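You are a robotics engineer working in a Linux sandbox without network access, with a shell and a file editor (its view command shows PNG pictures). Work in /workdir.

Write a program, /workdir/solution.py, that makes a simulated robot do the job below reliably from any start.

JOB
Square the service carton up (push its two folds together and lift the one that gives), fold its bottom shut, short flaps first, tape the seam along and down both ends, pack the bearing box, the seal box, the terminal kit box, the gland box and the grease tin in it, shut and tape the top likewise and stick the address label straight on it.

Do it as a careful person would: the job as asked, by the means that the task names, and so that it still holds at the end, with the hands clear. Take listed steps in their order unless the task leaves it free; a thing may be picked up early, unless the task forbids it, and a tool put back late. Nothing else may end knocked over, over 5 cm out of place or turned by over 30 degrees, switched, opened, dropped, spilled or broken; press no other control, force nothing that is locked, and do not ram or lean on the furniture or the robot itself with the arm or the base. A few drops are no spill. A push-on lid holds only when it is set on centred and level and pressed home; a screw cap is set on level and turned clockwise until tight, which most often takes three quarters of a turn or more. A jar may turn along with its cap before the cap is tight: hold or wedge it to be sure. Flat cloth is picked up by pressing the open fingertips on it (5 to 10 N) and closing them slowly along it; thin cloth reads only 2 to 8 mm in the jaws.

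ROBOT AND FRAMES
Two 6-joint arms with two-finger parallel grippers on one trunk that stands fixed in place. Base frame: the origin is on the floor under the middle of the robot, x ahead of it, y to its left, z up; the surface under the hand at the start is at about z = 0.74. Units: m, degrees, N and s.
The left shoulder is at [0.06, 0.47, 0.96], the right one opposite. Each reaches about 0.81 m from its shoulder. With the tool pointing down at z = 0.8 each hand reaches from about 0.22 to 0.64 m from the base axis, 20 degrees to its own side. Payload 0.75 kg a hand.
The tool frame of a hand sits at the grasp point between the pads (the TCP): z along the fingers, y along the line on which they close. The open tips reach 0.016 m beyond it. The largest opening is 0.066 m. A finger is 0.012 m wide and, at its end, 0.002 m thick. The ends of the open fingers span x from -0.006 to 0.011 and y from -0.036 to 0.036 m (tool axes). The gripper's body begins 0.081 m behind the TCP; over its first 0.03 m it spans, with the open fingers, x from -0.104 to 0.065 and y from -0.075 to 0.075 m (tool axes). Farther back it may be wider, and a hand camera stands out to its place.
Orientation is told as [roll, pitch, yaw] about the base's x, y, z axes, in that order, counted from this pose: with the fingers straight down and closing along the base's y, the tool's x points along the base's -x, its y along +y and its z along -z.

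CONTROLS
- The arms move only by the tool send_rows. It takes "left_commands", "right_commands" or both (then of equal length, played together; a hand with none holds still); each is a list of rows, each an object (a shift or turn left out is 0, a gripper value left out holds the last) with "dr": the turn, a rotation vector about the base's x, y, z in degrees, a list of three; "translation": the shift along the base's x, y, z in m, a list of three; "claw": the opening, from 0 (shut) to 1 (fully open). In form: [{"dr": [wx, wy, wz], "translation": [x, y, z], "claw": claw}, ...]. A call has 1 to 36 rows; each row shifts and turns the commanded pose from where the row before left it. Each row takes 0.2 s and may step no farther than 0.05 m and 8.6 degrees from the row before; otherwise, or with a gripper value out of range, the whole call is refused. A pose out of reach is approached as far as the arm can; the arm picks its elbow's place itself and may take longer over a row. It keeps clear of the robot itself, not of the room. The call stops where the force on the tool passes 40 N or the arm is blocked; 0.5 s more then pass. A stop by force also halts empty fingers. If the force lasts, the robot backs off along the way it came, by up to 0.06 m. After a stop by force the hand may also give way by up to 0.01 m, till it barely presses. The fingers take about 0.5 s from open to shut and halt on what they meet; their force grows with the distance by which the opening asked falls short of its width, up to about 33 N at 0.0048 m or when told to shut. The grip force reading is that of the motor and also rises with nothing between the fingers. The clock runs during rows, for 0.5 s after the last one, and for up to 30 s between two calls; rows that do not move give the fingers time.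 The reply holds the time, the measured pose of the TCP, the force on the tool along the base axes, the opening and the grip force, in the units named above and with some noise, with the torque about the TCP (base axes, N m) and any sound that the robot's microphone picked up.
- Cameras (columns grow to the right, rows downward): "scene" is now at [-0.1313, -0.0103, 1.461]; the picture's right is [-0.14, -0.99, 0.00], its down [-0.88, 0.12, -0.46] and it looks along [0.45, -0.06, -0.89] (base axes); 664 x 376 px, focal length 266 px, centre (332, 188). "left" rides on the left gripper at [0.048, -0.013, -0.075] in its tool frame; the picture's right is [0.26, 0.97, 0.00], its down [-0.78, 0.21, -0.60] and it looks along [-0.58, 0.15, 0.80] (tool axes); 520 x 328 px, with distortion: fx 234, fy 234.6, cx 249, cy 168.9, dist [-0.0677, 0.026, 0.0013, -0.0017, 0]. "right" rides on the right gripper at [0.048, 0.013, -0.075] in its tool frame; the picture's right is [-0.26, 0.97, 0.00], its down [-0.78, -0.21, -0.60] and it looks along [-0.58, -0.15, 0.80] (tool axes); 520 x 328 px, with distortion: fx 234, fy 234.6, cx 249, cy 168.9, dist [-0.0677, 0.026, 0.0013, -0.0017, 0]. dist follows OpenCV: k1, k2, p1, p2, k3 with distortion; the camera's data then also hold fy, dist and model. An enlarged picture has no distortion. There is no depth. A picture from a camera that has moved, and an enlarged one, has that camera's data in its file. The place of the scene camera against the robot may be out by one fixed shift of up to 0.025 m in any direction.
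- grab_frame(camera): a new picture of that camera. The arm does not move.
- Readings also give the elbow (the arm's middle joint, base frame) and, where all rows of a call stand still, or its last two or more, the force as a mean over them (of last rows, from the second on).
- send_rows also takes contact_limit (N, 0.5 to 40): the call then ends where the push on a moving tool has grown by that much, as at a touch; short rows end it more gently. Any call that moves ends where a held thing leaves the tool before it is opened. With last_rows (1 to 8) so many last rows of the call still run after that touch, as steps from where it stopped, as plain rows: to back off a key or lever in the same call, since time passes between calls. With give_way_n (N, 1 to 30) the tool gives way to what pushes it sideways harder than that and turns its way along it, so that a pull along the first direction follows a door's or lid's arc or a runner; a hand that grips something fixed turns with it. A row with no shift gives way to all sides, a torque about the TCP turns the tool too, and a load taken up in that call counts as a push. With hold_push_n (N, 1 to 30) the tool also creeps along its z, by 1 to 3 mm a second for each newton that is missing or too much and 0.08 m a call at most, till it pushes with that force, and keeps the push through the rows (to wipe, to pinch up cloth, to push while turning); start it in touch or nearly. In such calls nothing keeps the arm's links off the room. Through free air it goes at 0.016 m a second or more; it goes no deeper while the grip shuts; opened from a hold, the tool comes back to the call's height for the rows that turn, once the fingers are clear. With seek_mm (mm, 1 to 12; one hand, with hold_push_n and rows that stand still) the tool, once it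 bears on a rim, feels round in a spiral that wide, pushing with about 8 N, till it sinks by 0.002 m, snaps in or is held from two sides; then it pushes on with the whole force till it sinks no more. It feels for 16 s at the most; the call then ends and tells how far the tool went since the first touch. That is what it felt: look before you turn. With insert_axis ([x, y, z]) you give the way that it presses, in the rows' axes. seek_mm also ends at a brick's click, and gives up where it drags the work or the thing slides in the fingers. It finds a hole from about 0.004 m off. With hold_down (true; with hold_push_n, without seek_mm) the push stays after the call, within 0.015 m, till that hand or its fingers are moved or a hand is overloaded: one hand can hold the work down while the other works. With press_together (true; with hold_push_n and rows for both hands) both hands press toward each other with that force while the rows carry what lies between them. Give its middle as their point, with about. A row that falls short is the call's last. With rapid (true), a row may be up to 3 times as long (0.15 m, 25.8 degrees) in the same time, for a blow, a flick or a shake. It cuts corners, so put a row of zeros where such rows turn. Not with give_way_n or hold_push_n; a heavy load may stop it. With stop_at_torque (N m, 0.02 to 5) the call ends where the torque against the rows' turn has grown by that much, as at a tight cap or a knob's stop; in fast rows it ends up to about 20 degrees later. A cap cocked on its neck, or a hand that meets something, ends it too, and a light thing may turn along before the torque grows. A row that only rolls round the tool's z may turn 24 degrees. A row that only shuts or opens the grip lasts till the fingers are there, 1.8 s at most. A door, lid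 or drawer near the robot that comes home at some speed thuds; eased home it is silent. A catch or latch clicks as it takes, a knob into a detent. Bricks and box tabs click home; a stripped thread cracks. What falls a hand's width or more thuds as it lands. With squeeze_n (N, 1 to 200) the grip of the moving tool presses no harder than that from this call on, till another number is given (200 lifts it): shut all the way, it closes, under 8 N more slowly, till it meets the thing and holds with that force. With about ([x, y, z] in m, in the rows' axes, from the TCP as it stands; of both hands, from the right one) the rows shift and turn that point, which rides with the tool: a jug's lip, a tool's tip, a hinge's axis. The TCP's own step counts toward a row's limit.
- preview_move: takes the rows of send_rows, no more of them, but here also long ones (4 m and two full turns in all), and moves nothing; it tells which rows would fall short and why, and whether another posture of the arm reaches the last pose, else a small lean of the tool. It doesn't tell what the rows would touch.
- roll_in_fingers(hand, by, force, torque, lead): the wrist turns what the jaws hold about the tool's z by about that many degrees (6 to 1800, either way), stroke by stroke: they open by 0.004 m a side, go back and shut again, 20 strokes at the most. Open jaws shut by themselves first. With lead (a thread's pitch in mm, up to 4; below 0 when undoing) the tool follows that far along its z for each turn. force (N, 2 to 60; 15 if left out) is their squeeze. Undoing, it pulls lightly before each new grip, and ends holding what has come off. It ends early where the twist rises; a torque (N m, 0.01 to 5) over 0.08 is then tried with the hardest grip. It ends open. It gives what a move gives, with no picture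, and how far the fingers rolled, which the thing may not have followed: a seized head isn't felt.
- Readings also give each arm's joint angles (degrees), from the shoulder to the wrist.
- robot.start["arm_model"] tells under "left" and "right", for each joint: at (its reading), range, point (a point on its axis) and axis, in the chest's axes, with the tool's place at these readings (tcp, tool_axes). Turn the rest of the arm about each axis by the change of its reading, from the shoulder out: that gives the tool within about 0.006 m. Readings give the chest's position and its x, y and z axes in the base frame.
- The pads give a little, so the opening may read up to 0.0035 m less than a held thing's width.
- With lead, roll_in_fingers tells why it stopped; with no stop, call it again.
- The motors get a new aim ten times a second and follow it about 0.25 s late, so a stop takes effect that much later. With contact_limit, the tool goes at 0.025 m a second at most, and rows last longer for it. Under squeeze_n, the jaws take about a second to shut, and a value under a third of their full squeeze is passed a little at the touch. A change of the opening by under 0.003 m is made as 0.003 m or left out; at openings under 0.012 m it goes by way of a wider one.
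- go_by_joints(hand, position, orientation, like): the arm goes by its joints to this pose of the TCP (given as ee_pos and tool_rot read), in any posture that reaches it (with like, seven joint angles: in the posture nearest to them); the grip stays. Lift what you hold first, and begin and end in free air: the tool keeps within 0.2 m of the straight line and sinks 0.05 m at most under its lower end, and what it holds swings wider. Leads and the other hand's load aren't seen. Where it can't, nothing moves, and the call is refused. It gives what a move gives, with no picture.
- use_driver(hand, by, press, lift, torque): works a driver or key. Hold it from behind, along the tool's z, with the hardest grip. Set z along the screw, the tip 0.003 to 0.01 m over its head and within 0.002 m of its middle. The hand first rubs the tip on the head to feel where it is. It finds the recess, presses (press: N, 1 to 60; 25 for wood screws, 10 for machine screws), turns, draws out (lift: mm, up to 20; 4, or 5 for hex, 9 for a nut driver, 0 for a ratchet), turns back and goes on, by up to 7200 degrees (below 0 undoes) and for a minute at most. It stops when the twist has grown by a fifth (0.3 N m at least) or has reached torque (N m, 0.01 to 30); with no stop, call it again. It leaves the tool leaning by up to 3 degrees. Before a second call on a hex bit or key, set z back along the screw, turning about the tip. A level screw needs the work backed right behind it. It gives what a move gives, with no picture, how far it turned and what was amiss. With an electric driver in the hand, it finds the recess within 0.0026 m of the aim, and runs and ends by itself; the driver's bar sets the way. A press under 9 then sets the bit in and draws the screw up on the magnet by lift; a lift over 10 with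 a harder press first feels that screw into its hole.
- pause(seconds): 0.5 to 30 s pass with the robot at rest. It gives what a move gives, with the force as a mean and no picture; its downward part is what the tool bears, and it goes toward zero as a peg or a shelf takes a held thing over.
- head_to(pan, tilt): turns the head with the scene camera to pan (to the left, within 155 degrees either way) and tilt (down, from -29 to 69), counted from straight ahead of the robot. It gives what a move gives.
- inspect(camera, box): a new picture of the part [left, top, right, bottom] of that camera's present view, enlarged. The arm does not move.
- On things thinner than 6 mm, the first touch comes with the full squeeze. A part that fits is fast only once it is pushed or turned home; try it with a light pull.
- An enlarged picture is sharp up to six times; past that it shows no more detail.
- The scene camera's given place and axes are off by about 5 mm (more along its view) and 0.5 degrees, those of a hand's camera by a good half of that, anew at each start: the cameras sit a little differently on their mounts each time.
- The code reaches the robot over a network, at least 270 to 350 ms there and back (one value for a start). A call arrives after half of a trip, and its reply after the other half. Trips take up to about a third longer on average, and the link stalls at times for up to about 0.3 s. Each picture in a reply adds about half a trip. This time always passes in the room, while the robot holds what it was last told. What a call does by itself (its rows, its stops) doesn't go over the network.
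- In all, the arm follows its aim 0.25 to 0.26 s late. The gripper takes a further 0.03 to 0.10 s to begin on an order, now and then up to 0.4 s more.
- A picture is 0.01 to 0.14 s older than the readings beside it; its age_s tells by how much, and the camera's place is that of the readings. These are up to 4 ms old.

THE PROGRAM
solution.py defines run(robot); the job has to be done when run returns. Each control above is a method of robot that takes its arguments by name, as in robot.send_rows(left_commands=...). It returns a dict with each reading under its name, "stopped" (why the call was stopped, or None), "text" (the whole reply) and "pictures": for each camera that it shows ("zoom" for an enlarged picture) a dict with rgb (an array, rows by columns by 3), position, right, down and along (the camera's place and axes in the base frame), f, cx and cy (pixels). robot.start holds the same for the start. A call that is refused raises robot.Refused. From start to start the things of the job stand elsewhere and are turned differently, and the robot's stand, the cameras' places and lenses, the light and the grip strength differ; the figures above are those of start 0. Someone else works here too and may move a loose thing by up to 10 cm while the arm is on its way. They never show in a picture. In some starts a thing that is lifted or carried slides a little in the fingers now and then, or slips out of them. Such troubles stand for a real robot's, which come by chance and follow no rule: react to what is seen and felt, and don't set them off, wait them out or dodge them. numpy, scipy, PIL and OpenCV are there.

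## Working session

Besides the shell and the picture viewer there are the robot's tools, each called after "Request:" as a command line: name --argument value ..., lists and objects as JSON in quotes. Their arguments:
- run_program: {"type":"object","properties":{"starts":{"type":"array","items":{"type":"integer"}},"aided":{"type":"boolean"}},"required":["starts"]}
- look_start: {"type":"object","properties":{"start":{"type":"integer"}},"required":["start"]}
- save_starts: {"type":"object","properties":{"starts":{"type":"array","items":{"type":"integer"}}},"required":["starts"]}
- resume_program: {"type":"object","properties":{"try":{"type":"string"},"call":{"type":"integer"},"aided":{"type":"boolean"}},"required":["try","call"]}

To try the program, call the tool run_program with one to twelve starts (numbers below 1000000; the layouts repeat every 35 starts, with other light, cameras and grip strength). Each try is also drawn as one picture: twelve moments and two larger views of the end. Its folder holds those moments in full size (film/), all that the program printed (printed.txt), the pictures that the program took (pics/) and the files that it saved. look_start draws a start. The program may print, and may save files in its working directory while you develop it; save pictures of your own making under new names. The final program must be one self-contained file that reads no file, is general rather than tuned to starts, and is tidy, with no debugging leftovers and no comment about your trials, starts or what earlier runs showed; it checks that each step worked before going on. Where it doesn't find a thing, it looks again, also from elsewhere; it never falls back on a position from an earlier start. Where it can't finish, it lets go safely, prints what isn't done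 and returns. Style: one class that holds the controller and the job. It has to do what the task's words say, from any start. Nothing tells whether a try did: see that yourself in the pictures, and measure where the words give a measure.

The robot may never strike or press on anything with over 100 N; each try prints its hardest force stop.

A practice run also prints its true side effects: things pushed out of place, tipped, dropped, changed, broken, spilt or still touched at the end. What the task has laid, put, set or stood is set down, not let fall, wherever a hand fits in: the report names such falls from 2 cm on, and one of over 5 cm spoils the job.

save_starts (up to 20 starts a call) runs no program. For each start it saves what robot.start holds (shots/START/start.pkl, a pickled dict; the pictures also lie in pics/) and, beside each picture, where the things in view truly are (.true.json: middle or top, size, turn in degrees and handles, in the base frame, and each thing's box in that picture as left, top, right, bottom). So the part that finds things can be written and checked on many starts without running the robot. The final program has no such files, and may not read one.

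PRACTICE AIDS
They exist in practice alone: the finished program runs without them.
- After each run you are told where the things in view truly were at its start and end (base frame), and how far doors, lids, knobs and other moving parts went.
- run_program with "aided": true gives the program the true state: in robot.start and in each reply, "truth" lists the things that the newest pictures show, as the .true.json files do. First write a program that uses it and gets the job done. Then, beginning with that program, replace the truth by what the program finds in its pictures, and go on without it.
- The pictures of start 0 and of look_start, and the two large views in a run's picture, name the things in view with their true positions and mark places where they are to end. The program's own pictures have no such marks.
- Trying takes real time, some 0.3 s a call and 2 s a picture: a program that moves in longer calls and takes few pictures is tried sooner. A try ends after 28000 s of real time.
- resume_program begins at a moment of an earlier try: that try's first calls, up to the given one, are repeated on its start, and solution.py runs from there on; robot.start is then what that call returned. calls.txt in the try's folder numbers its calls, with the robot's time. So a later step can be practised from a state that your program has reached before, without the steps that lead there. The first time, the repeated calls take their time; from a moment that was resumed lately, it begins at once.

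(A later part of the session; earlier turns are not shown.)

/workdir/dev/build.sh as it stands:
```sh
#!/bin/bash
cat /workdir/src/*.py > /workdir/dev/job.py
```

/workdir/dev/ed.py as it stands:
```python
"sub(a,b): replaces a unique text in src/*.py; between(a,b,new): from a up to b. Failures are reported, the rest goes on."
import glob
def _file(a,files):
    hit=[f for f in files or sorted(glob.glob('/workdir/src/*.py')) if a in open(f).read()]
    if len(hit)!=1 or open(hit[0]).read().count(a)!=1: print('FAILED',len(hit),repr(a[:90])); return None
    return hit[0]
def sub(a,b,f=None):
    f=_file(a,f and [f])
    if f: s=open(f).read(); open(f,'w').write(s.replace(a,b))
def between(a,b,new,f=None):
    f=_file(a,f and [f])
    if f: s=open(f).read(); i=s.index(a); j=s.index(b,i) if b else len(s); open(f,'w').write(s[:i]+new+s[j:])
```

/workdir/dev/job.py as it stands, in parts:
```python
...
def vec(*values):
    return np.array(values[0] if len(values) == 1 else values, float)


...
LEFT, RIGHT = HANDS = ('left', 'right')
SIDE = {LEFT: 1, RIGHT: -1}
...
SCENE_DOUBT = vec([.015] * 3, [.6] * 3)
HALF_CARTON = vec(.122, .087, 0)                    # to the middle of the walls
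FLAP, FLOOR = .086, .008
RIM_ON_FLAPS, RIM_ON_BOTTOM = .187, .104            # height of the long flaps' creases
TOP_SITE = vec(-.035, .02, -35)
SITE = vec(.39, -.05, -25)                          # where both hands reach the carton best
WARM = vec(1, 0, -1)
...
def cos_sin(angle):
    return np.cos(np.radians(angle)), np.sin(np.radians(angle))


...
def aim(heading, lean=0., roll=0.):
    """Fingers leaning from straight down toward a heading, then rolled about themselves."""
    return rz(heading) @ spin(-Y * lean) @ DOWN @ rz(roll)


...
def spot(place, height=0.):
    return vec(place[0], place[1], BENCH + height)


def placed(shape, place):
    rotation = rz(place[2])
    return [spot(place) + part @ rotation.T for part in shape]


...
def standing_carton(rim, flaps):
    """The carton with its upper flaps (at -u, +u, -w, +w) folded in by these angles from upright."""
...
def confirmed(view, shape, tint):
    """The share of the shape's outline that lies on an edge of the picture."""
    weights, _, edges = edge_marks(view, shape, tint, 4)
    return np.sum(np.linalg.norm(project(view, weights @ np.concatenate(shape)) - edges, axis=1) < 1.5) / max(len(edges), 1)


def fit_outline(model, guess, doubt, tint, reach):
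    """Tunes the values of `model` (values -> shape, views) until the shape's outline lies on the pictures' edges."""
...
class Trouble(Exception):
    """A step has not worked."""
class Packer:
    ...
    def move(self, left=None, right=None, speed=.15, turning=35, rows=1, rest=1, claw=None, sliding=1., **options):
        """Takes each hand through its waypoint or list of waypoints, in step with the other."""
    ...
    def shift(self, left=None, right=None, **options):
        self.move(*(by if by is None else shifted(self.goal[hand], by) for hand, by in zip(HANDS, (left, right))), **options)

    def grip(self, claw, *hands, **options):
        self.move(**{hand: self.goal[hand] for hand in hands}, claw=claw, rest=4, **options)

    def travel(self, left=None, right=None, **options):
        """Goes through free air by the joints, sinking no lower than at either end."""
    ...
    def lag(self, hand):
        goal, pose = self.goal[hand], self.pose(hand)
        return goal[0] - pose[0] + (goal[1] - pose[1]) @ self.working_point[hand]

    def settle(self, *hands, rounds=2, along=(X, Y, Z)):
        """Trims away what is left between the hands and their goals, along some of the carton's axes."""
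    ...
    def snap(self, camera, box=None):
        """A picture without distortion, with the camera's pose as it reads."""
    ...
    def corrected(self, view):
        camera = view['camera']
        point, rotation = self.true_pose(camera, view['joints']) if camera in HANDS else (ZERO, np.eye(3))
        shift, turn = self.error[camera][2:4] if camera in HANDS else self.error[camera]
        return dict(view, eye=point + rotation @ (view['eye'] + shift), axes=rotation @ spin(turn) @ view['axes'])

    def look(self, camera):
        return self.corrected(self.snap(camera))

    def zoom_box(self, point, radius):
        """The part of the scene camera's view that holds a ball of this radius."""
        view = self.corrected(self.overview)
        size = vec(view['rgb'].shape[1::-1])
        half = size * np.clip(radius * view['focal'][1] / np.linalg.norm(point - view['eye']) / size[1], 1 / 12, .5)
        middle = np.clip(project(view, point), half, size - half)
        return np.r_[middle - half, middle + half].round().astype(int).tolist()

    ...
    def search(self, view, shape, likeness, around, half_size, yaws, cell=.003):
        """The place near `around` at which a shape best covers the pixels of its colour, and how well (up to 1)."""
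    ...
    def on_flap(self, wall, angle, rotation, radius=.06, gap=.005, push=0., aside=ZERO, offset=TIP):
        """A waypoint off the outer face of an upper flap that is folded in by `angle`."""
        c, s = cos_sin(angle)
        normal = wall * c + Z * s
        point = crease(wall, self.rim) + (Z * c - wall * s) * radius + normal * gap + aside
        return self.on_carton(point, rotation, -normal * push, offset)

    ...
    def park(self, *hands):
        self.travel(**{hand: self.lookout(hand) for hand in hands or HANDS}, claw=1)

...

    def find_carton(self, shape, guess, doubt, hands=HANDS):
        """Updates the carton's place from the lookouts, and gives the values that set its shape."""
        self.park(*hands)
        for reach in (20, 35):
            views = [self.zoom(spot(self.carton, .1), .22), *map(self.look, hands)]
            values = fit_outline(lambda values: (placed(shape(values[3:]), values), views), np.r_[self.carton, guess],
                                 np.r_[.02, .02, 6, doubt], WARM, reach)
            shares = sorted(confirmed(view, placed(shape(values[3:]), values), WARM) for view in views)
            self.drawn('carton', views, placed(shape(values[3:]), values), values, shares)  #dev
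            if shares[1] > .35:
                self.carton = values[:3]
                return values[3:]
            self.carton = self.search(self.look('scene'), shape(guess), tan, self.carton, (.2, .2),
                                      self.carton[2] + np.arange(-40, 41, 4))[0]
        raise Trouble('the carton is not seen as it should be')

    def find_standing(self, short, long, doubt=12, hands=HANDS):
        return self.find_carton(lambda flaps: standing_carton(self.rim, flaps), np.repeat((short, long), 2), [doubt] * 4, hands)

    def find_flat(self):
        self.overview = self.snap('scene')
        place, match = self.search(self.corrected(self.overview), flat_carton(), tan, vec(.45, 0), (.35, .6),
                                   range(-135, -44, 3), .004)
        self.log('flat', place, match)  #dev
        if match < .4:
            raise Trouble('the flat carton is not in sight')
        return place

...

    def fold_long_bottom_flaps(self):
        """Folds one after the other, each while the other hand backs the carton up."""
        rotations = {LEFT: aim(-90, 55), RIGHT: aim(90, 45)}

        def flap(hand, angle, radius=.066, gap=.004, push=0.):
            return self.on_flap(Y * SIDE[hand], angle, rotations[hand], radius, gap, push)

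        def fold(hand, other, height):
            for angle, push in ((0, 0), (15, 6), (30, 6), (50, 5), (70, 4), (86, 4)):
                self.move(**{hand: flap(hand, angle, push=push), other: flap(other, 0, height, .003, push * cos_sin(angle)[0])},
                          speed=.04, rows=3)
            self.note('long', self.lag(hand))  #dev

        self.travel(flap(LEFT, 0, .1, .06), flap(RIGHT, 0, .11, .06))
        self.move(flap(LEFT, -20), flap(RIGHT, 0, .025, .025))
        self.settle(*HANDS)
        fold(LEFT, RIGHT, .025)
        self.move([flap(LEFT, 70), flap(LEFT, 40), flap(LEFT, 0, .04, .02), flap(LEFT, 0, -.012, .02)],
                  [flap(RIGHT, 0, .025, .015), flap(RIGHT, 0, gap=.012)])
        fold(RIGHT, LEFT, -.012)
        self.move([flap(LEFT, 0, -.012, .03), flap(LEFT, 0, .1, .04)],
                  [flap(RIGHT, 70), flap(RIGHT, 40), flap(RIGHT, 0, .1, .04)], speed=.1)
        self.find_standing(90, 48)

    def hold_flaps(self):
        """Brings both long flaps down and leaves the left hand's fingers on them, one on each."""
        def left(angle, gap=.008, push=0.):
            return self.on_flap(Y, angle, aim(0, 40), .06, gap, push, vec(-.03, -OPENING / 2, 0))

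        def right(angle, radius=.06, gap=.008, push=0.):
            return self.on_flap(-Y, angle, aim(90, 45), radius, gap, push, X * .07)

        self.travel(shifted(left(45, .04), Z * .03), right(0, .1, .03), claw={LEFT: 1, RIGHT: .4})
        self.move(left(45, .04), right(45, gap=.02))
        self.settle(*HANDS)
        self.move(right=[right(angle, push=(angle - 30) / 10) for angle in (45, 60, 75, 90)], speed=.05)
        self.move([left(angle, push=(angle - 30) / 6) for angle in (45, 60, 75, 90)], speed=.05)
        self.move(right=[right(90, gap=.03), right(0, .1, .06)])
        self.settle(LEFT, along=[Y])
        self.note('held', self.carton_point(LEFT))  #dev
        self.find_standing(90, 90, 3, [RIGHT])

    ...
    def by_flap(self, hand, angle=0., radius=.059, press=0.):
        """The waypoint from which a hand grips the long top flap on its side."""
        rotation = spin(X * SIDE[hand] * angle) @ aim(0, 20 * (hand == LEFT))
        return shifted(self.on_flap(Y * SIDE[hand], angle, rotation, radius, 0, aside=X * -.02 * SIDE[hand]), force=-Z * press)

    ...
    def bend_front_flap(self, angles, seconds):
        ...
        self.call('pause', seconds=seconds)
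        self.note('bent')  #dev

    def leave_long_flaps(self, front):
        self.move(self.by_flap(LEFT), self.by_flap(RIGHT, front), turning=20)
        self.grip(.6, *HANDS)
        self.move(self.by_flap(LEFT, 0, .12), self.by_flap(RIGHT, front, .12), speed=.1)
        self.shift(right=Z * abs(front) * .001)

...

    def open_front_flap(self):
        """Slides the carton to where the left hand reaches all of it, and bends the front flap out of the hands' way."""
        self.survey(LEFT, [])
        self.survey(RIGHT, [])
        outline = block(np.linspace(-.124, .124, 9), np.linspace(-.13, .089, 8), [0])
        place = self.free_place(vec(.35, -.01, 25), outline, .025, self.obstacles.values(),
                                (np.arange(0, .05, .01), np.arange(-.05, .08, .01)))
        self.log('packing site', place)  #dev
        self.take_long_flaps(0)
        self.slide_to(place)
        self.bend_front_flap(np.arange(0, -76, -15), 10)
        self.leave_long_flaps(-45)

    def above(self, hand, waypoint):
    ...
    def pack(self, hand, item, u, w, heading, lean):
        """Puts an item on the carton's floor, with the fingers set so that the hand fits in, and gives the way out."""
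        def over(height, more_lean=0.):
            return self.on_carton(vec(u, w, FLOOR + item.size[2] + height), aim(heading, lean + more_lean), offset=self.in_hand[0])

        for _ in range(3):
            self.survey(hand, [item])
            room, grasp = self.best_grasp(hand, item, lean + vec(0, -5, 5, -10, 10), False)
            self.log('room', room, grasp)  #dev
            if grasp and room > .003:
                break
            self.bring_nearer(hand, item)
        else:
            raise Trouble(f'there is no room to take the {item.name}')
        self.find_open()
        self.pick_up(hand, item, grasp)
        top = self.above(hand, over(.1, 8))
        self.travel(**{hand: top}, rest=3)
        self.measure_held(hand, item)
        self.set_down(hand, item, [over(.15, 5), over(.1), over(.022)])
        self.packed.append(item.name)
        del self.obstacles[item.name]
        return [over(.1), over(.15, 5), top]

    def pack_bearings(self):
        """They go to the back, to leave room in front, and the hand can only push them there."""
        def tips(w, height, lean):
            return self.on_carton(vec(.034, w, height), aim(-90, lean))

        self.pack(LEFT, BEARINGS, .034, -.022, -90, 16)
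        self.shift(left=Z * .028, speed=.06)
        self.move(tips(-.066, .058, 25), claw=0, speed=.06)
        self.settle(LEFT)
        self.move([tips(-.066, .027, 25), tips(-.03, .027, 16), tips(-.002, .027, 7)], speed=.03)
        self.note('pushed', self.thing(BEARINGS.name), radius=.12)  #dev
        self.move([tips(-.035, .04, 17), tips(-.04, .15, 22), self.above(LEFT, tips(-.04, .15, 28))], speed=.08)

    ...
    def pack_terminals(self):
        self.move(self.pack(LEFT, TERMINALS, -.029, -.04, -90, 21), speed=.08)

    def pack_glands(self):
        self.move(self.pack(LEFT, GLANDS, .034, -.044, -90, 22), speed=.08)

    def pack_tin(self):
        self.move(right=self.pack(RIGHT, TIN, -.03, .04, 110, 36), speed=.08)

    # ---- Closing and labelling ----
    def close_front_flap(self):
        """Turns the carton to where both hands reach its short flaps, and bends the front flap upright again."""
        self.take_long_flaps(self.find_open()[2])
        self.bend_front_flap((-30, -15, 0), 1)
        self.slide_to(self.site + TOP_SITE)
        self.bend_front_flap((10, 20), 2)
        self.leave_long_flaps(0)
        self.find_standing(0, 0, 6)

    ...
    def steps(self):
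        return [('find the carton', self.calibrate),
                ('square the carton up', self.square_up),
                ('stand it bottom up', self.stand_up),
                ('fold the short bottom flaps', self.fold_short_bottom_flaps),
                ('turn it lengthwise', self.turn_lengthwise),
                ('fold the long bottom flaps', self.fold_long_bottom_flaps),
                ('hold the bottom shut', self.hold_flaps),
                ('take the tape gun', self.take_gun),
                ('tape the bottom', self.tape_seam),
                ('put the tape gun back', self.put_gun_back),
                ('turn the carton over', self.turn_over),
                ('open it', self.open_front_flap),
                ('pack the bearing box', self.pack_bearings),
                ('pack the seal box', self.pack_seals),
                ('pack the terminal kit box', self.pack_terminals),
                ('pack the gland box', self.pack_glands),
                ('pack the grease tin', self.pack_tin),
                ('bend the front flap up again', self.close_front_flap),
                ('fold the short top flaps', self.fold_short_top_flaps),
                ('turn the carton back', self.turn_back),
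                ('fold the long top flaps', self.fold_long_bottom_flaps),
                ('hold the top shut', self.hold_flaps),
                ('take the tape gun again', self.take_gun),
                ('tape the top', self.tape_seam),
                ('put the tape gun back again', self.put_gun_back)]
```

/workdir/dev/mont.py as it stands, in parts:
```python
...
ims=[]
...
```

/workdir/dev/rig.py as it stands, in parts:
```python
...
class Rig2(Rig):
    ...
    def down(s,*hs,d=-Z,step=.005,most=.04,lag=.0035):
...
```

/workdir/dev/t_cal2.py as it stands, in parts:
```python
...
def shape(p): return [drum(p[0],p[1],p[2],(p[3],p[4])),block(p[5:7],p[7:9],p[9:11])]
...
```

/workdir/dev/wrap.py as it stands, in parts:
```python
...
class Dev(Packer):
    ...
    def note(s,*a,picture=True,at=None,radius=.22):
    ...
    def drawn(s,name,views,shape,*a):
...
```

```bash
cd /workdir
cat > /tmp/e.py <<'EOF'
from ed import *
between("    def find_carton(self, shape, guess, doubt, hands=HANDS):","    def find_standing",'''    def find_carton(self, shape, guess, doubt, hands=HANDS):
        """Updates the carton's place from the lookouts, and gives the values that set its shape.

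        The hands' cameras are the surer ones, so the scene camera's error is tuned along with it.
        """
        def model(values):
            self.error['scene'] = values[-6:].reshape(2, 3)
            return placed(shape(values[3:-6]), values), [self.corrected(view) for view in views]

        self.park(*hands)
        scene_error = self.error['scene']
        for reach in (20, 35):
            views = [self.snap('scene', self.zoom_box(spot(self.carton, .1), .22)), *map(self.snap, hands)]
            values = fit_outline(model, np.r_[self.carton, guess, scene_error.ravel()],
                                 np.r_[.02, .02, 6, doubt, SCENE_DOUBT.ravel() * .4], WARM, reach)
            outline, views = model(values)
            shares = sorted(confirmed(view, outline, WARM) for view in views)
            self.drawn('carton', views, outline, values[:-6], shares)  #dev
            if shares[1] > .35:
                self.carton = values[:3]
                return values[3:-6]
            self.error['scene'] = scene_error
            self.carton = self.search(self.look('scene'), shape(guess), tan, self.carton, (.2, .2),
                                      self.carton[2] + np.arange(-40, 41, 4))[0]
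        raise Trouble('the carton is not seen as it should be')

''')
between("    def fold_long_bottom_flaps(self):","    def hold_flaps",'''    def fold_long_flaps(self):
        """Folds one after the other, each while the other hand backs the carton up.

        A short flap that stands a little high jams one of them, until the other one has pressed it down.
        """
        rotations = {LEFT: aim(-90, 55), RIGHT: aim(90, 45)}

        def flap(hand, angle, radius=.066, gap=.004, push=0.):
            return self.on_flap(Y * SIDE[hand], angle, rotations[hand], radius, gap, push)

        def fold(hand, other, height):
            self.move(**{hand: flap(hand, 0, gap=.02), other: flap(other, 0, height, .022)})
            self.settle(*HANDS)
            for angle, push in ((0, 0), (15, 6), (30, 6), (50, 5), (70, 4), (86, 4)):
                self.move(**{hand: flap(hand, angle, push=push), other: flap(other, 0, height, .003, push * cos_sin(angle)[0])},
                          speed=.04, rows=3)
                self.note('long', angle, picture=angle in (30, 86))  #dev
                if np.linalg.norm(self.lag(hand)) > .018:
                    break
            self.move(**{hand: [flap(hand, angle * share) for share in (.8, .45)] + [flap(hand, 0, gap=.02)],
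                         other: flap(other, 0, height, .022)})
            return angle > 80

        self.travel(flap(LEFT, 0, .1, .06), flap(RIGHT, 0, .11, .06))
        folded = fold(LEFT, RIGHT, .025 if self.rim == RIM_ON_FLAPS else -.012)
        if not (fold(RIGHT, LEFT, -.012) and (folded or fold(LEFT, RIGHT, -.012))):
            raise Trouble('a long flap is jammed')
        self.move(flap(LEFT, 0, .1, .04), flap(RIGHT, 0, .1, .04), speed=.1)
        self.find_standing(90, 48)

''')
sub("('fold the long bottom flaps', self.fold_long_bottom_flaps)","('fold the long bottom flaps', self.fold_long_flaps)")
sub("('fold the long top flaps', self.fold_long_bottom_flaps)","('fold the long top flaps', self.fold_long_flaps)")
sub("vec(.034, w, height)","vec(.042, w, height)")
sub("BEARINGS, .034, -.022","BEARINGS, .042, -.022")
sub("TERMINALS, -.029,","TERMINALS, -.02,")
sub("GLANDS, .034,","GLANDS, .042,")
sub("TIN, -.03,","TIN, -.021,")
EOF
PYTHONPATH=dev python3 /tmp/e.py; python3 dev/go.py 087 12
```

```text
(435, 'inspect', 'inspect')
resume 087_start21 435
```

Request:
resume_program --try "087_start21" --call 435 --aided true

```text
start 21: the program ran to its end; ended at 1452 s after 315 calls; force stops 0; side effects: sp carton back is still touched; picture: runs/089_start21/film.png
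truly, at the start (base frame, m): service carton middle [0.44, 0.035, 0.742], turned -90.0 degrees; bearing box middle [0.418, 0.226, 0.757], turned -71.0 degrees; service carton inside top [0.395, 0.035, 0.828], turned -90.0 degrees; seal box middle [0.474, 0.336, 0.752], turned 170.0 degrees; terminal kit box middle [0.316, 0.41, 0.758], turned 76.0 degrees; gland box middle [0.322, 0.205, 0.756], turned 61.0 degrees; grease tin middle [0.32, -0.32, 0.758], turned -90.0 degrees; address label middle [0.59, 0.28, 0.815], turned -90.0 degrees; service carton front bottom flap middle [0.346, 0.035, 0.742], turned to 0.0 degrees (shut 90.0, open 0.0); service carton left bottom flap middle [0.35, 0.07, 0.749], turned to 0.0 degrees (shut 90.0, open 0.0); service carton back bottom flap middle [0.346, -0.135, 0.752], turned to 0.0 degrees (shut 90.0, open 0.0); service carton left wall middle [0.44, 0.07, 0.749], turned to 2.0 degrees (shut 90.0, open 0.0); service carton back wall middle [0.44, -0.135, 0.752], turned to 178.0 degrees (shut 90.0, open 0.0); label feeder middle [0.616, 0.28, 0.777], turned -90.0 degrees; service carton left top flap middle [0.53, 0.07, 0.749], turned to 0.0 degrees (shut 90.0, open 0.0); service carton front top flap middle [0.534, 0.035, 0.742], turned to 0.0 degrees (shut 90.0, open 0.0)
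truly, at the end (base frame, m): service carton middle [0.359, -0.104, 0.792], turned 155.0 degrees; bearing box middle [0.408, -0.021, 0.763], turned -171.0 degrees; gland box middle [0.42, -0.09, 0.763], turned -26.0 degrees; address label middle [0.59, 0.28, 0.815], turned -90.0 degrees; service carton back wall middle [0.431, 0.054, 0.793], turned to 90.5 degrees (shut 90.0, open 0.0); service carton back top flap middle [0.431, 0.053, 0.886], turned to 1.3 degrees (shut 90.0, open 0.0); service carton front top flap middle [0.36, -0.101, 0.886], turned to 4.5 degrees (shut 90.0, open 0.0); service carton back bottom flap middle [0.413, 0.015, 0.742], turned to 89.9 degrees (shut 90.0, open 0.0); service carton left top flap middle [0.467, -0.059, 0.846], turned to 81.2 degrees (shut 90.0, open 0.0); service carton right top flap middle [0.323, 0.009, 0.848], turned to 78.7 degrees (shut 90.0, open 0.0); service carton left bottom flap middle [0.466, -0.059, 0.746], turned to 89.7 degrees (shut 90.0, open 0.0); service carton left wall middle [0.506, -0.077, 0.793], turned to 89.5 degrees (shut 90.0, open 0.0); service carton right wall middle [0.285, 0.027, 0.793], turned to 89.5 degrees (shut 90.0, open 0.0); label feeder middle [0.616, 0.28, 0.777], turned -90.0 degrees; red tape gun middle [0.462, -0.391, 0.769], turned 11.0 degrees; leaflet middle [0.839, -0.07, 0.873], turned -90.0 degrees
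truly, parts that move: service carton front bottom flap turns from 90 (shut) to 0 (open) degrees: 0 at the start, 0 to 90 on the way, 89.9 at the end; service carton left bottom flap turns from 90 (shut) to 0 (open) degrees: 0 at the start, 0 to 89.7 on the way, 89.7 at the end; service carton back bottom flap turns from 90 (shut) to 0 (open) degrees: 0 at the start, 0 to 90 on the way, 89.9 at the end; service carton left wall turns from 90 (shut) to 0 (open) degrees: 2 at the start, 2 to 89.5 on the way, 89.5 at the end; service carton back wall turns from 90 (shut) to 0 (open) degrees: 178 at the start, 90.5 to 178 on the way, 90.5 at the end; service carton left top flap turns from 90 (shut) to 0 (open) degrees: 0 at the start, -0.1 to 133.8 on the way, 81.2 at the end; service carton front top flap turns from 90 (shut) to 0 (open) degrees: 0 at the start, -72.9 to 18.6 on the way, 4.5 at the end; service carton right top flap turns from 90 (shut) to 0 (open) degrees: 0 at the start, 0 to 129.9 on the way, 78.7 at the end
TROUBLE fold the long top flaps a long flap is jammed
```

```bash
cd /workdir; grep -v "seen\|short [0-9-]*[05] | lag [^|]*$" runs/089_start21/dbg.txt | cut -c1-200 | tail -62; d=runs/089_start21/pics; python3 dev/mont.py dev/v.png 3 0.7 $(ls $d/*zoom.png | sort -V | tail -24 | head -15)
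```

```text
[495] STEP 14 pack the terminal kit box t 974.5
[497]   roll [480m 518m 0] 703m [490m 515m 764m -90 0]
[497] room 0 None
[500] over terminal kit box [270 10 0 0 0] [311m 410m 76] 814m [316m 410m 758m 76 0]
[507] gripped 49m | lag -3 -0 -1; 3 2 0; | [339m 19m 748m -142 90] bb=90 fb=90 ft=-42 lb=90 rb=90 rw=88
[522] set | lag 1 0 -1; 3 2 0; | [339m 19m 748m -142 90] bb=90 fb=90 ft=-42 lb=90 rb=90 rw=88
[525]   roll [480m 518m 0] 704m [490m 515m 764m -90 0]
[525] room 10m [270 21 0 0 0]
[529] carton [334m 18m 38.7 -2.1 1.6 -42.6 310m] [520m 610m 708m] | [339m 19m 748m -142 90] bb=90 fb=90 ft=-42 lb=90 rb=90 rw=88
[532] over terminal kit box [270 21 0 0 0] [437m 281m 63.1] 838m [441m 280m 758m 63 0]
[539] gripped 49m | lag -1 2 -1; 3 2 0; | [339m 19m 748m -142 90] bb=90 fb=90 ft=-42 lb=90 rb=90 rw=88
[543] held [3m -1m 5m -583m 5.4 -501m] 751m 49m [345m -32m 959m 39 3]
[551] set | lag 4 -1 4; 3 2 0; | [338m 22m 748m -142 90] bb=90 fb=90 ft=-42 lb=90 rb=90 rw=88
[552] STEP 15 pack the gland box t 1082.4
[554]   roll [477m 518m 0] 699m [490m 515m 764m -90 0]
[554] room -7m [270 12 0 0 0]
[557] over gland box [270 20 0 0 -12m] [318m 205m 62] 875m [322m 206m 756m 61 0]
[564] gripped 46m | lag -2 3 -1; 3 2 0; | [338m 22m 748m -142 90] bb=90 fb=90 ft=-42 lb=90 rb=90 rw=88
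[579] set | lag 1 -0 1; 3 2 0; | [338m 22m 748m -142 90] bb=90 fb=90 ft=-42 lb=90 rb=90 rw=88
[582]   roll [480m 521m 0] 699m [490m 515m 764m -90 0]
[582] room 10m [270 17 0 0 0]
[586] carton [332m 20m 39 -1.9 1.4 -43.5 992m] [521m 600m 752m] | [338m 22m 748m -142 90] bb=90 fb=90 ft=-42 lb=90 rb=90 rw=88
[589] over gland box [270 17 0 0 0] [440m 279m 64.5] 873m [444m 278m 756m 64 0]
[596] gripped 46m | lag -0 2 -1; 3 2 0; | [338m 22m 748m -142 90] bb=90 fb=90 ft=-42 lb=90 rb=90 rw=88
[600] held [-2m -0m 3m 484m -291m 306m] 834m 46m [394m 4m 966m 38 13]
[608] set | lag 4 -6 6; 3 2 0; | [336m 24m 748m -141 90] bb=90 fb=90 ft=-42 lb=90 rb=90 rw=88
[609] STEP 16 pack the grease tin t 1185.8
[611] room 10m [225 36 0 0 0]
[615] carton [330m 23m 40.3 -1.4 1292m -43.6 1.4] [529m 557m 783m] | [336m 24m 748m -141 90] bb=90 fb=90 ft=-42 lb=90 rb=90 rw=88
[618] over grease tin [225 36 0 0 0] [321m -321m 90.5] 977m [320m -320m 758m -90 0]
[625] gripped 50m | lag 2 3 0; 0 1 1; | [336m 24m 748m -141 90] bb=90 fb=90 ft=-42 lb=90 rb=90 rw=88
[629] held [-1m 1m -0m 435m 630m -184m] 921m 50m [267m -4m 966m 104 8]
[640] set | lag 3 2 -1; -4 3 3; | [344m 16m 748m -145 90] bb=90 fb=90 ft=-42 lb=90 rb=90 rw=88
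[641] STEP 17 bend the front flap up again t 1247.2
[645] carton [339m 15m 36.1 -642m 1.5 -43.3 1.4] [513m 617m 782m] | [344m 16m 748m -145 90] bb=90 fb=90 ft=-42 lb=90 rb=90 rw=88
[654] gripped 3m 3m | lag -1 -0 1; -1 -0 -1; | [344m 16m 748m -145 90] bb=90 fb=90 ft=-42 lb=90 rb=90 rw=88
[657] bent | lag 0 -2 1; -1 1 -1; | [343m 16m 749m -145 91] bb=90 fb=90 ft=-2 lb=90 rb=90 rw=88
[660] slid | lag -0 -2 1; -1 1 -1; | [358m -30m 748m 120 90] bb=90 fb=90 ft=-1 lb=90 rb=90 rw=88
[663] bent | lag 1 -1 1; -0 1 -1; | [358m -30m 748m 120 91] bb=90 fb=90 ft=19 lb=90 rb=90 rw=88
[671] carton [354m -31m -59.9 -831m 2.3 366m 3] [564m 743m 784m] | [358m -30m 748m 120 90] bb=90 fb=90 lb=90 rb=90 rw=88
[671] STEP 18 fold the short top flaps t 1307.8
[683] short 60 | lag -1 -3 5; -3 4 3; | [358m -30m 748m 120 90] bb=90 fb=90 lb=90 lt=55 rb=90 rt=62 rw=88
[690] short 90 | lag 2 -2 4; -4 5 3; | [358m -30m 748m 120 90] bb=90 fb=90 lb=90 lt=94 rb=90 rt=96 rw=88
[696] short 120 | lag 1 -2 4; 2 0 7; | [358m -30m 748m 120 90] bb=90 fb=90 lb=90 lt=130 rb=90 rt=129 rw=88
[699] short 133 | lag -2 3 -5; 5 -10 5;
[700] short 146 | lag -5 10 -15; 11 -19 -1;
[702] short | lag -5 10 -15; 12 -20 -0; | [358m -30m 748m 120 90] bb=90 fb=90 lb=90 lt=134 rb=90 rt=130 rw=88
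[711] carton [355m -30m -60.9 90.3 90.2 -1.8 1.6] [585m 716m 789m] | [358m -30m 748m 120 90] bb=90 fb=90 lb=90 lt=81 rb=90 rt=79 rw=88
[711] STEP 19 turn the carton back t 1382.2
[720] gripped 3m 2m | lag -2 3 -3; 0 -0 0; | [358m -30m 748m 120 90] bb=90 fb=90 lb=90 lt=81 rb=90 rt=79 rw=88
[722] slid | lag 0 2 -3; 4 -0 0; | [358m -30m 748m 120 90] bb=90 fb=90 lb=90 lt=81 rb=90 rt=79 rw=88
[730] carton [385m -51m -25.1 89.8 90.2 -796m -256m] [543m 667m 826m] | [358m -30m 748m 120 90] bb=90 fb=90 lb=90 lt=81 rb=90 rt=79 rw=88
[730] STEP 20 fold the long top flaps t 1417.8
[735] long 0 | lag -1 -1 -0; 0 -0 1;
[736] long 15 | lag -10 -8 -0; 0 -1 1;
[738] long 30 | lag -23 -19 5; -1 -0 1; | [358m -30m 748m 120 89] bb=90 bt=6 fb=90 lb=90 lt=81 rb=90 rt=79 rw=89
[743] long 0 | lag -1 2 -2; -1 1 1;
[744] long 15 | lag -2 3 -3; -1 0 1;
[746] long 30 | lag -12 -7 -1; -2 4 2; | [358m -30m 748m 120 98] bb=90 bt=1 fb=90 ft=15 lb=90 lt=82 rb=90 rt=79 rw=90
[747] long 50 | lag -28 -22 1; -3 10 9;
[748] long 70 | lag -41 -35 3; -4 14 12;
[749] TROUBLE a long flap is jammed [1509 1017]
```

View /workdir/dev/v.png

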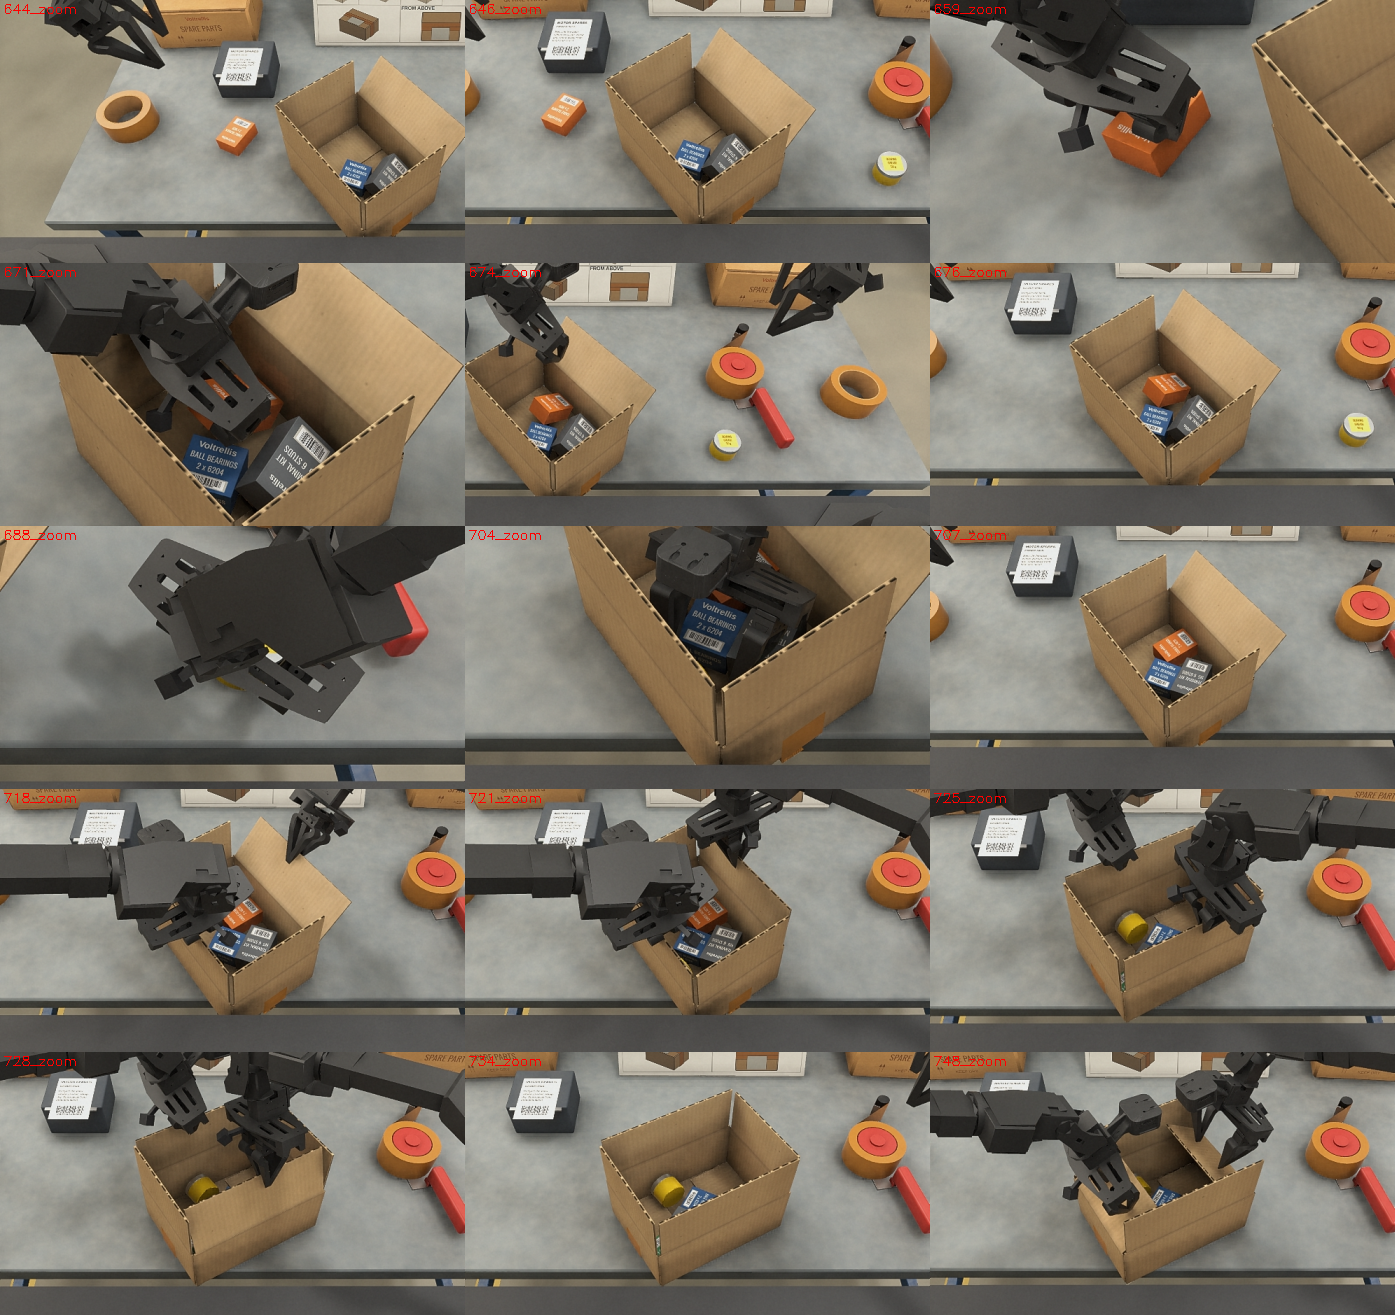

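```bash
cd /workdir; grep -v "seen\|short [0-9-]*[05] | lag [^|]*$" runs/089_start21/dbg.txt | cut -c1-200 | head -16; grep -v "seen" runs/087_start21/dbg.txt | cut -c1-200 | sed -n 1,22p; d=runs/089_start21/pics; ls $d/*.png | sort -V | sed -n '1,400p' | awk -F/ '{print $NF}' | tr '\n' ' ' | tail -c 1500
```

```text
[436] gripped 52m | lag -0 1 -0; 1 2 2; | [355m -5m 748m -155 90] bb=90 fb=90 ft=-42 lb=90 rb=90 rw=88
[440] held [-1m -0m 1m 329m 518m 290m] 900m 52m [397m -19m 967m -65 8]
[452] set | lag 4 -1 -1; 2 2 1; | [355m -5m 748m -155 90] bb=90 fb=90 ft=-42 lb=90 rb=90 rw=88
[457] pushed [368m 38m 764m -55 0] | lag -1 2 -1; 2 2 1; | [339m 19m 748m -142 90] bb=90 fb=90 ft=-43 lb=90 rb=90 rw=88
[458] STEP 13 pack the seal box t 902.2
[460]   roll [480m 515m 0] 695m [490m 515m 764m -90 0]
[460] room 10m [90 11 0 0 0]
[464] carton [334m 18m 38.5 -2.3 1.8 -43.2 967m] [453m 649m 727m] | [339m 19m 748m -142 90] bb=90 fb=90 ft=-42 lb=90 rb=90 rw=88
[467] over seal box [90 11 0 0 0] [470m 336m 170.4] 908m [474m 336m 752m 170 0]
[474] gripped 43m | lag -3 1 1; 2 2 1; | [339m 19m 748m -142 90] bb=90 fb=90 ft=-42 lb=90 rb=90 rw=88
[478] held [-2m -0m 2m 459m -297m 312m] 870m 43m [340m -39m 970m -142 18]
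[489] set | lag 3 -1 0; 2 2 0; | [339m 19m 748m -142 90] bb=90 fb=90 ft=-42 lb=90 rb=90 rw=88
[494] pushed [297m -72m 759m -128 0] | lag -2 -2 -1; 3 2 0; | [339m 19m 748m -142 90] bb=90 fb=90 ft=-42 lb=90 rb=90 rw=88
[495] STEP 14 pack the terminal kit box t 974.5
[497]   roll [480m 518m 0] 703m [490m 515m 764m -90 0]
[497] room 0 None
[398] STEP 11 open it t 750.9
[400]   roll [477m 512m 0] 752m [450m -615m 764m -90 0]
[402] packing site [350m -10m 25]
[411] gripped 3m 2m | lag 2 -0 2; 0 0 2; | [379m -50m 840m 179 90] bb=90 fb=90 lb=90 rb=90 rw=88
[413] slid | lag 2 1 3; 1 1 2; | [357m -8m 748m -156 90] bb=90 fb=90 lb=90 rb=90 rw=88
[416] bent | lag 3 -0 3; -0 -2 -0; | [356m -7m 748m -155 90] bb=90 fb=90 ft=-73 lb=90 rb=90 rw=88
[420] STEP 12 pack the bearing box t 815.2
[422]   roll [477m 512m 0] 749m [450m -615m 764m -90 0]
[422] room 10m [360 16 0 0 0]
[426] carton [348m -8m 25.5 405m 3.1 -42.4 330m] [442m 512m 658m] | [355m -5m 748m -155 90] bb=90 fb=90 ft=-42 lb=90 rb=90 rw=88
[429] over bearing box [360 16 0 0 0] [414m 227m 290] 912m [418m 226m 757m -71 0]
[436] gripped 52m | lag -0 1 -0; 1 2 2; | [355m -5m 748m -155 90] bb=90 fb=90 ft=-42 lb=90 rb=90 rw=88
[440] held [-0m -0m 1m -67m 431m 196m] 899m 52m [389m -21m 966m -65 8]
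[452] set | lag 3 -1 -2; 2 2 1; | [355m -5m 748m -155 90] bb=90 fb=90 ft=-42 lb=90 rb=90 rw=88
[457] pushed [359m 35m 763m -57 5] | lag 1 1 -2; 2 2 1; | [355m -5m 748m -155 90] bb=90 fb=90 ft=-42 lb=90 rb=90 rw=88
[458] STEP 13 pack the seal box t 891
[460]   roll [477m 512m 0] 744m [490m 515m 764m -90 0]
[460] room 10m [90 11 0 0 0]
[464] carton [348m -8m 25.5 -1.5 3.1 -41.7 -607m] [474m 512m 649m] | [355m -5m 748m -155 90] bb=90 fb=90 ft=-42 lb=90 rb=90 rw=88
[467] over seal box [90 11 0 0 0] [470m 336m 170.4] 905m [474m 336m 752m 170 0]
[473] gripped 43m | lag 0 0 0; 2 2 1; | [355m -5m 748m -155 90] bb=90 fb=90 ft=-42 lb=90 rb=90 rw=88
[477] held [-0m -0m 2m 404m 289m 654m] 853m 43m [338m -60m 974m -156 18]
493_zoom.png 497_left.png 510_zoom.png 515_zoom.png 518_zoom.png 520_zoom.png 521_left.png 522_right.png 525_left.png 533_zoom.png 537_left.png 548_zoom.png 553_zoom.png 556_zoom.png 560_left.png 567_zoom.png 582_zoom.png 585_zoom.png 587_zoom.png 589_left.png 590_right.png 593_left.png 600_zoom.png 604_left.png 612_zoom.png 615_zoom.png 619_left.png 626_zoom.png 641_zoom.png 644_zoom.png 646_zoom.png 647_left.png 648_right.png 651_left.png 659_zoom.png 663_left.png 671_zoom.png 674_zoom.png 676_zoom.png 677_left.png 678_right.png 681_right.png 688_zoom.png 693_right.png 704_zoom.png 707_zoom.png 708_left.png 709_right.png 718_zoom.png 721_zoom.png 725_zoom.png 728_zoom.png 734_zoom.png 735_left.png 736_right.png 748_zoom.png 755_zoom.png 761_zoom.png 768_zoom.png 775_zoom.png 776_left.png 777_right.png 786_zoom.png 788_zoom.png 794_zoom.png 795_left.png 796_right.png 804_zoom.png 813_zoom.png 817_scene.png 
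```

```bash
cd /workdir
cat > /tmp/e.py <<'EOF'
from ed import *
between("    def leave_long_flaps(self, front):","    def open_front_flap",'''    def leave_long_flaps(self, front=0, hands=HANDS):
        angles = {LEFT: 0, RIGHT: front}
        self.move(**{hand: self.by_flap(hand, angles[hand]) for hand in hands}, turning=20)
        self.grip(.6, *hands)
        self.move(**{hand: self.by_flap(hand, angles[hand], .12) for hand in hands}, speed=.1)
        self.shift(**{hand: Z * abs(angles[hand]) * .001 for hand in hands})

    def find_open(self, hands=HANDS):
        return self.find_carton(lambda flaps: standing_carton(self.rim, flaps), (0, 0, AJAR, 0), [8] * 4, hands)

''')
sub('''        """Slides the carton to where the left hand reaches all of it, and bends the front flap out of the hands' way."""''',
'''        """Slides the carton to where the left hand reaches all of it, and bends the front flap out of that hand's way.

        The right hand keeps its hold on that flap, to steady the carton.
        """''')
sub("""        self.leave_long_flaps(-45)
""","""        self.bend_front_flap([AJAR], 1)
        self.leave_long_flaps(hands=[LEFT])
""")
sub("        self.find_open()\n        self.pick_up","        self.find_open([LEFT] if hand == LEFT else HANDS)\n        self.pick_up")
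sub("    def pack_tin(self):\n","    def pack_tin(self):\n        self.leave_long_flaps(AJAR, [RIGHT])\n")
sub("FLAP, FLOOR = .086, .008\n","FLAP, FLOOR = .086, .008\nAJAR = -43                                          # where the front top flap rests while the carton is packed\n")
sub("self.leave_long_flaps(0)\n        self.find_standing(0, 0, 6)","self.leave_long_flaps()\n        self.find_standing(0, 0, 6)")
sub("self.leave_long_flaps(0)\n        self.find_standing(90","self.leave_long_flaps()\n        self.find_standing(90")
EOF
PYTHONPATH=dev python3 /tmp/e.py; python3 dev/go.py 087 11
```

```text
(416, 'send_rows', 'send_rows')
resume 087_start21 416
```

Request:
resume_program --try "087_start21" --call 416 --aided true

```text
start 21: the program ran to its end; ended at 1661 s after 456 calls; force stops 0; side effects: none; picture: runs/090_start21/film.png
truly, at the start (base frame, m): service carton middle [0.44, 0.035, 0.742], turned -90.0 degrees; bearing box middle [0.418, 0.226, 0.757], turned -71.0 degrees; service carton inside top [0.395, 0.035, 0.828], turned -90.0 degrees; seal box middle [0.474, 0.336, 0.752], turned 170.0 degrees; terminal kit box middle [0.316, 0.41, 0.758], turned 76.0 degrees; gland box middle [0.322, 0.205, 0.756], turned 61.0 degrees; grease tin middle [0.32, -0.32, 0.758], turned -90.0 degrees; address label middle [0.59, 0.28, 0.815], turned -90.0 degrees; service carton front bottom flap middle [0.346, 0.035, 0.742], turned to 0.0 degrees (shut 90.0, open 0.0); service carton left bottom flap middle [0.35, 0.07, 0.749], turned to 0.0 degrees (shut 90.0, open 0.0); service carton back bottom flap middle [0.346, -0.135, 0.752], turned to 0.0 degrees (shut 90.0, open 0.0); service carton left wall middle [0.44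, 0.07, 0.749], turned to 2.0 degrees (shut 90.0, open 0.0); service carton back wall middle [0.44, -0.135, 0.752], turned to 178.0 degrees (shut 90.0, open 0.0); label feeder middle [0.616, 0.28, 0.777], turned -90.0 degrees; service carton left top flap middle [0.53, 0.07, 0.749], turned to 0.0 degrees (shut 90.0, open 0.0); service carton front top flap middle [0.534, 0.035, 0.742], turned to 0.0 degrees (shut 90.0, open 0.0)
truly, at the end (base frame, m): service carton middle [0.355, -0.138, 0.792], turned 154.0 degrees; address label middle [0.59, 0.28, 0.815], turned -90.0 degrees; red tape gun middle [0.462, -0.398, 0.769], turned 11.0 degrees; parcel tape roll middle [0.45, -0.615, 0.764], turned -90.0 degrees; service carton right top flap middle [0.32, -0.024, 0.839], turned to 90.0 degrees (shut 90.0, open 0.0); service carton back top flap middle [0.407, -0.018, 0.843], turned to 90.3 degrees (shut 90.0, open 0.0); service carton right wall middle [0.281, -0.006, 0.792], turned to 88.2 degrees (shut 90.0, open 0.0); service carton back wall middle [0.426, 0.021, 0.792], turned to 91.8 degrees (shut 90.0, open 0.0); service carton front top flap middle [0.374, -0.099, 0.843], turned to 90.0 degrees (shut 90.0, open 0.0)
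truly, parts that move: service carton front bottom flap turns from 90 (shut) to 0 (open) degrees: 0 at the start, 0 to 89.9 on the way, 89.7 at the end; service carton left bottom flap turns from 90 (shut) to 0 (open) degrees: 0 at the start, 0 to 89.7 on the way, 89.7 at the end; service carton back bottom flap turns from 90 (shut) to 0 (open) degrees: 0 at the start, 0 to 90 on the way, 89.5 at the end; service carton left wall turns from 90 (shut) to 0 (open) degrees: 2 at the start, 2 to 88.3 on the way, 88.2 at the end; service carton back wall turns from 90 (shut) to 0 (open) degrees: 178 at the start, 91.7 to 178 on the way, 91.8 at the end; service carton left top flap turns from 90 (shut) to 0 (open) degrees: 0 at the start, 0 to 150.9 on the way, 91.9 at the end; service carton front top flap turns from 90 (shut) to 0 (open) degrees: 0 at the start, -72.9 to 90.4 on the way, 90 at the end; service carton right top flap turns from 90 (shut) to 0 (open) degrees: 0 at the start, 0 to 141.9 on the way, 90 at the end
```

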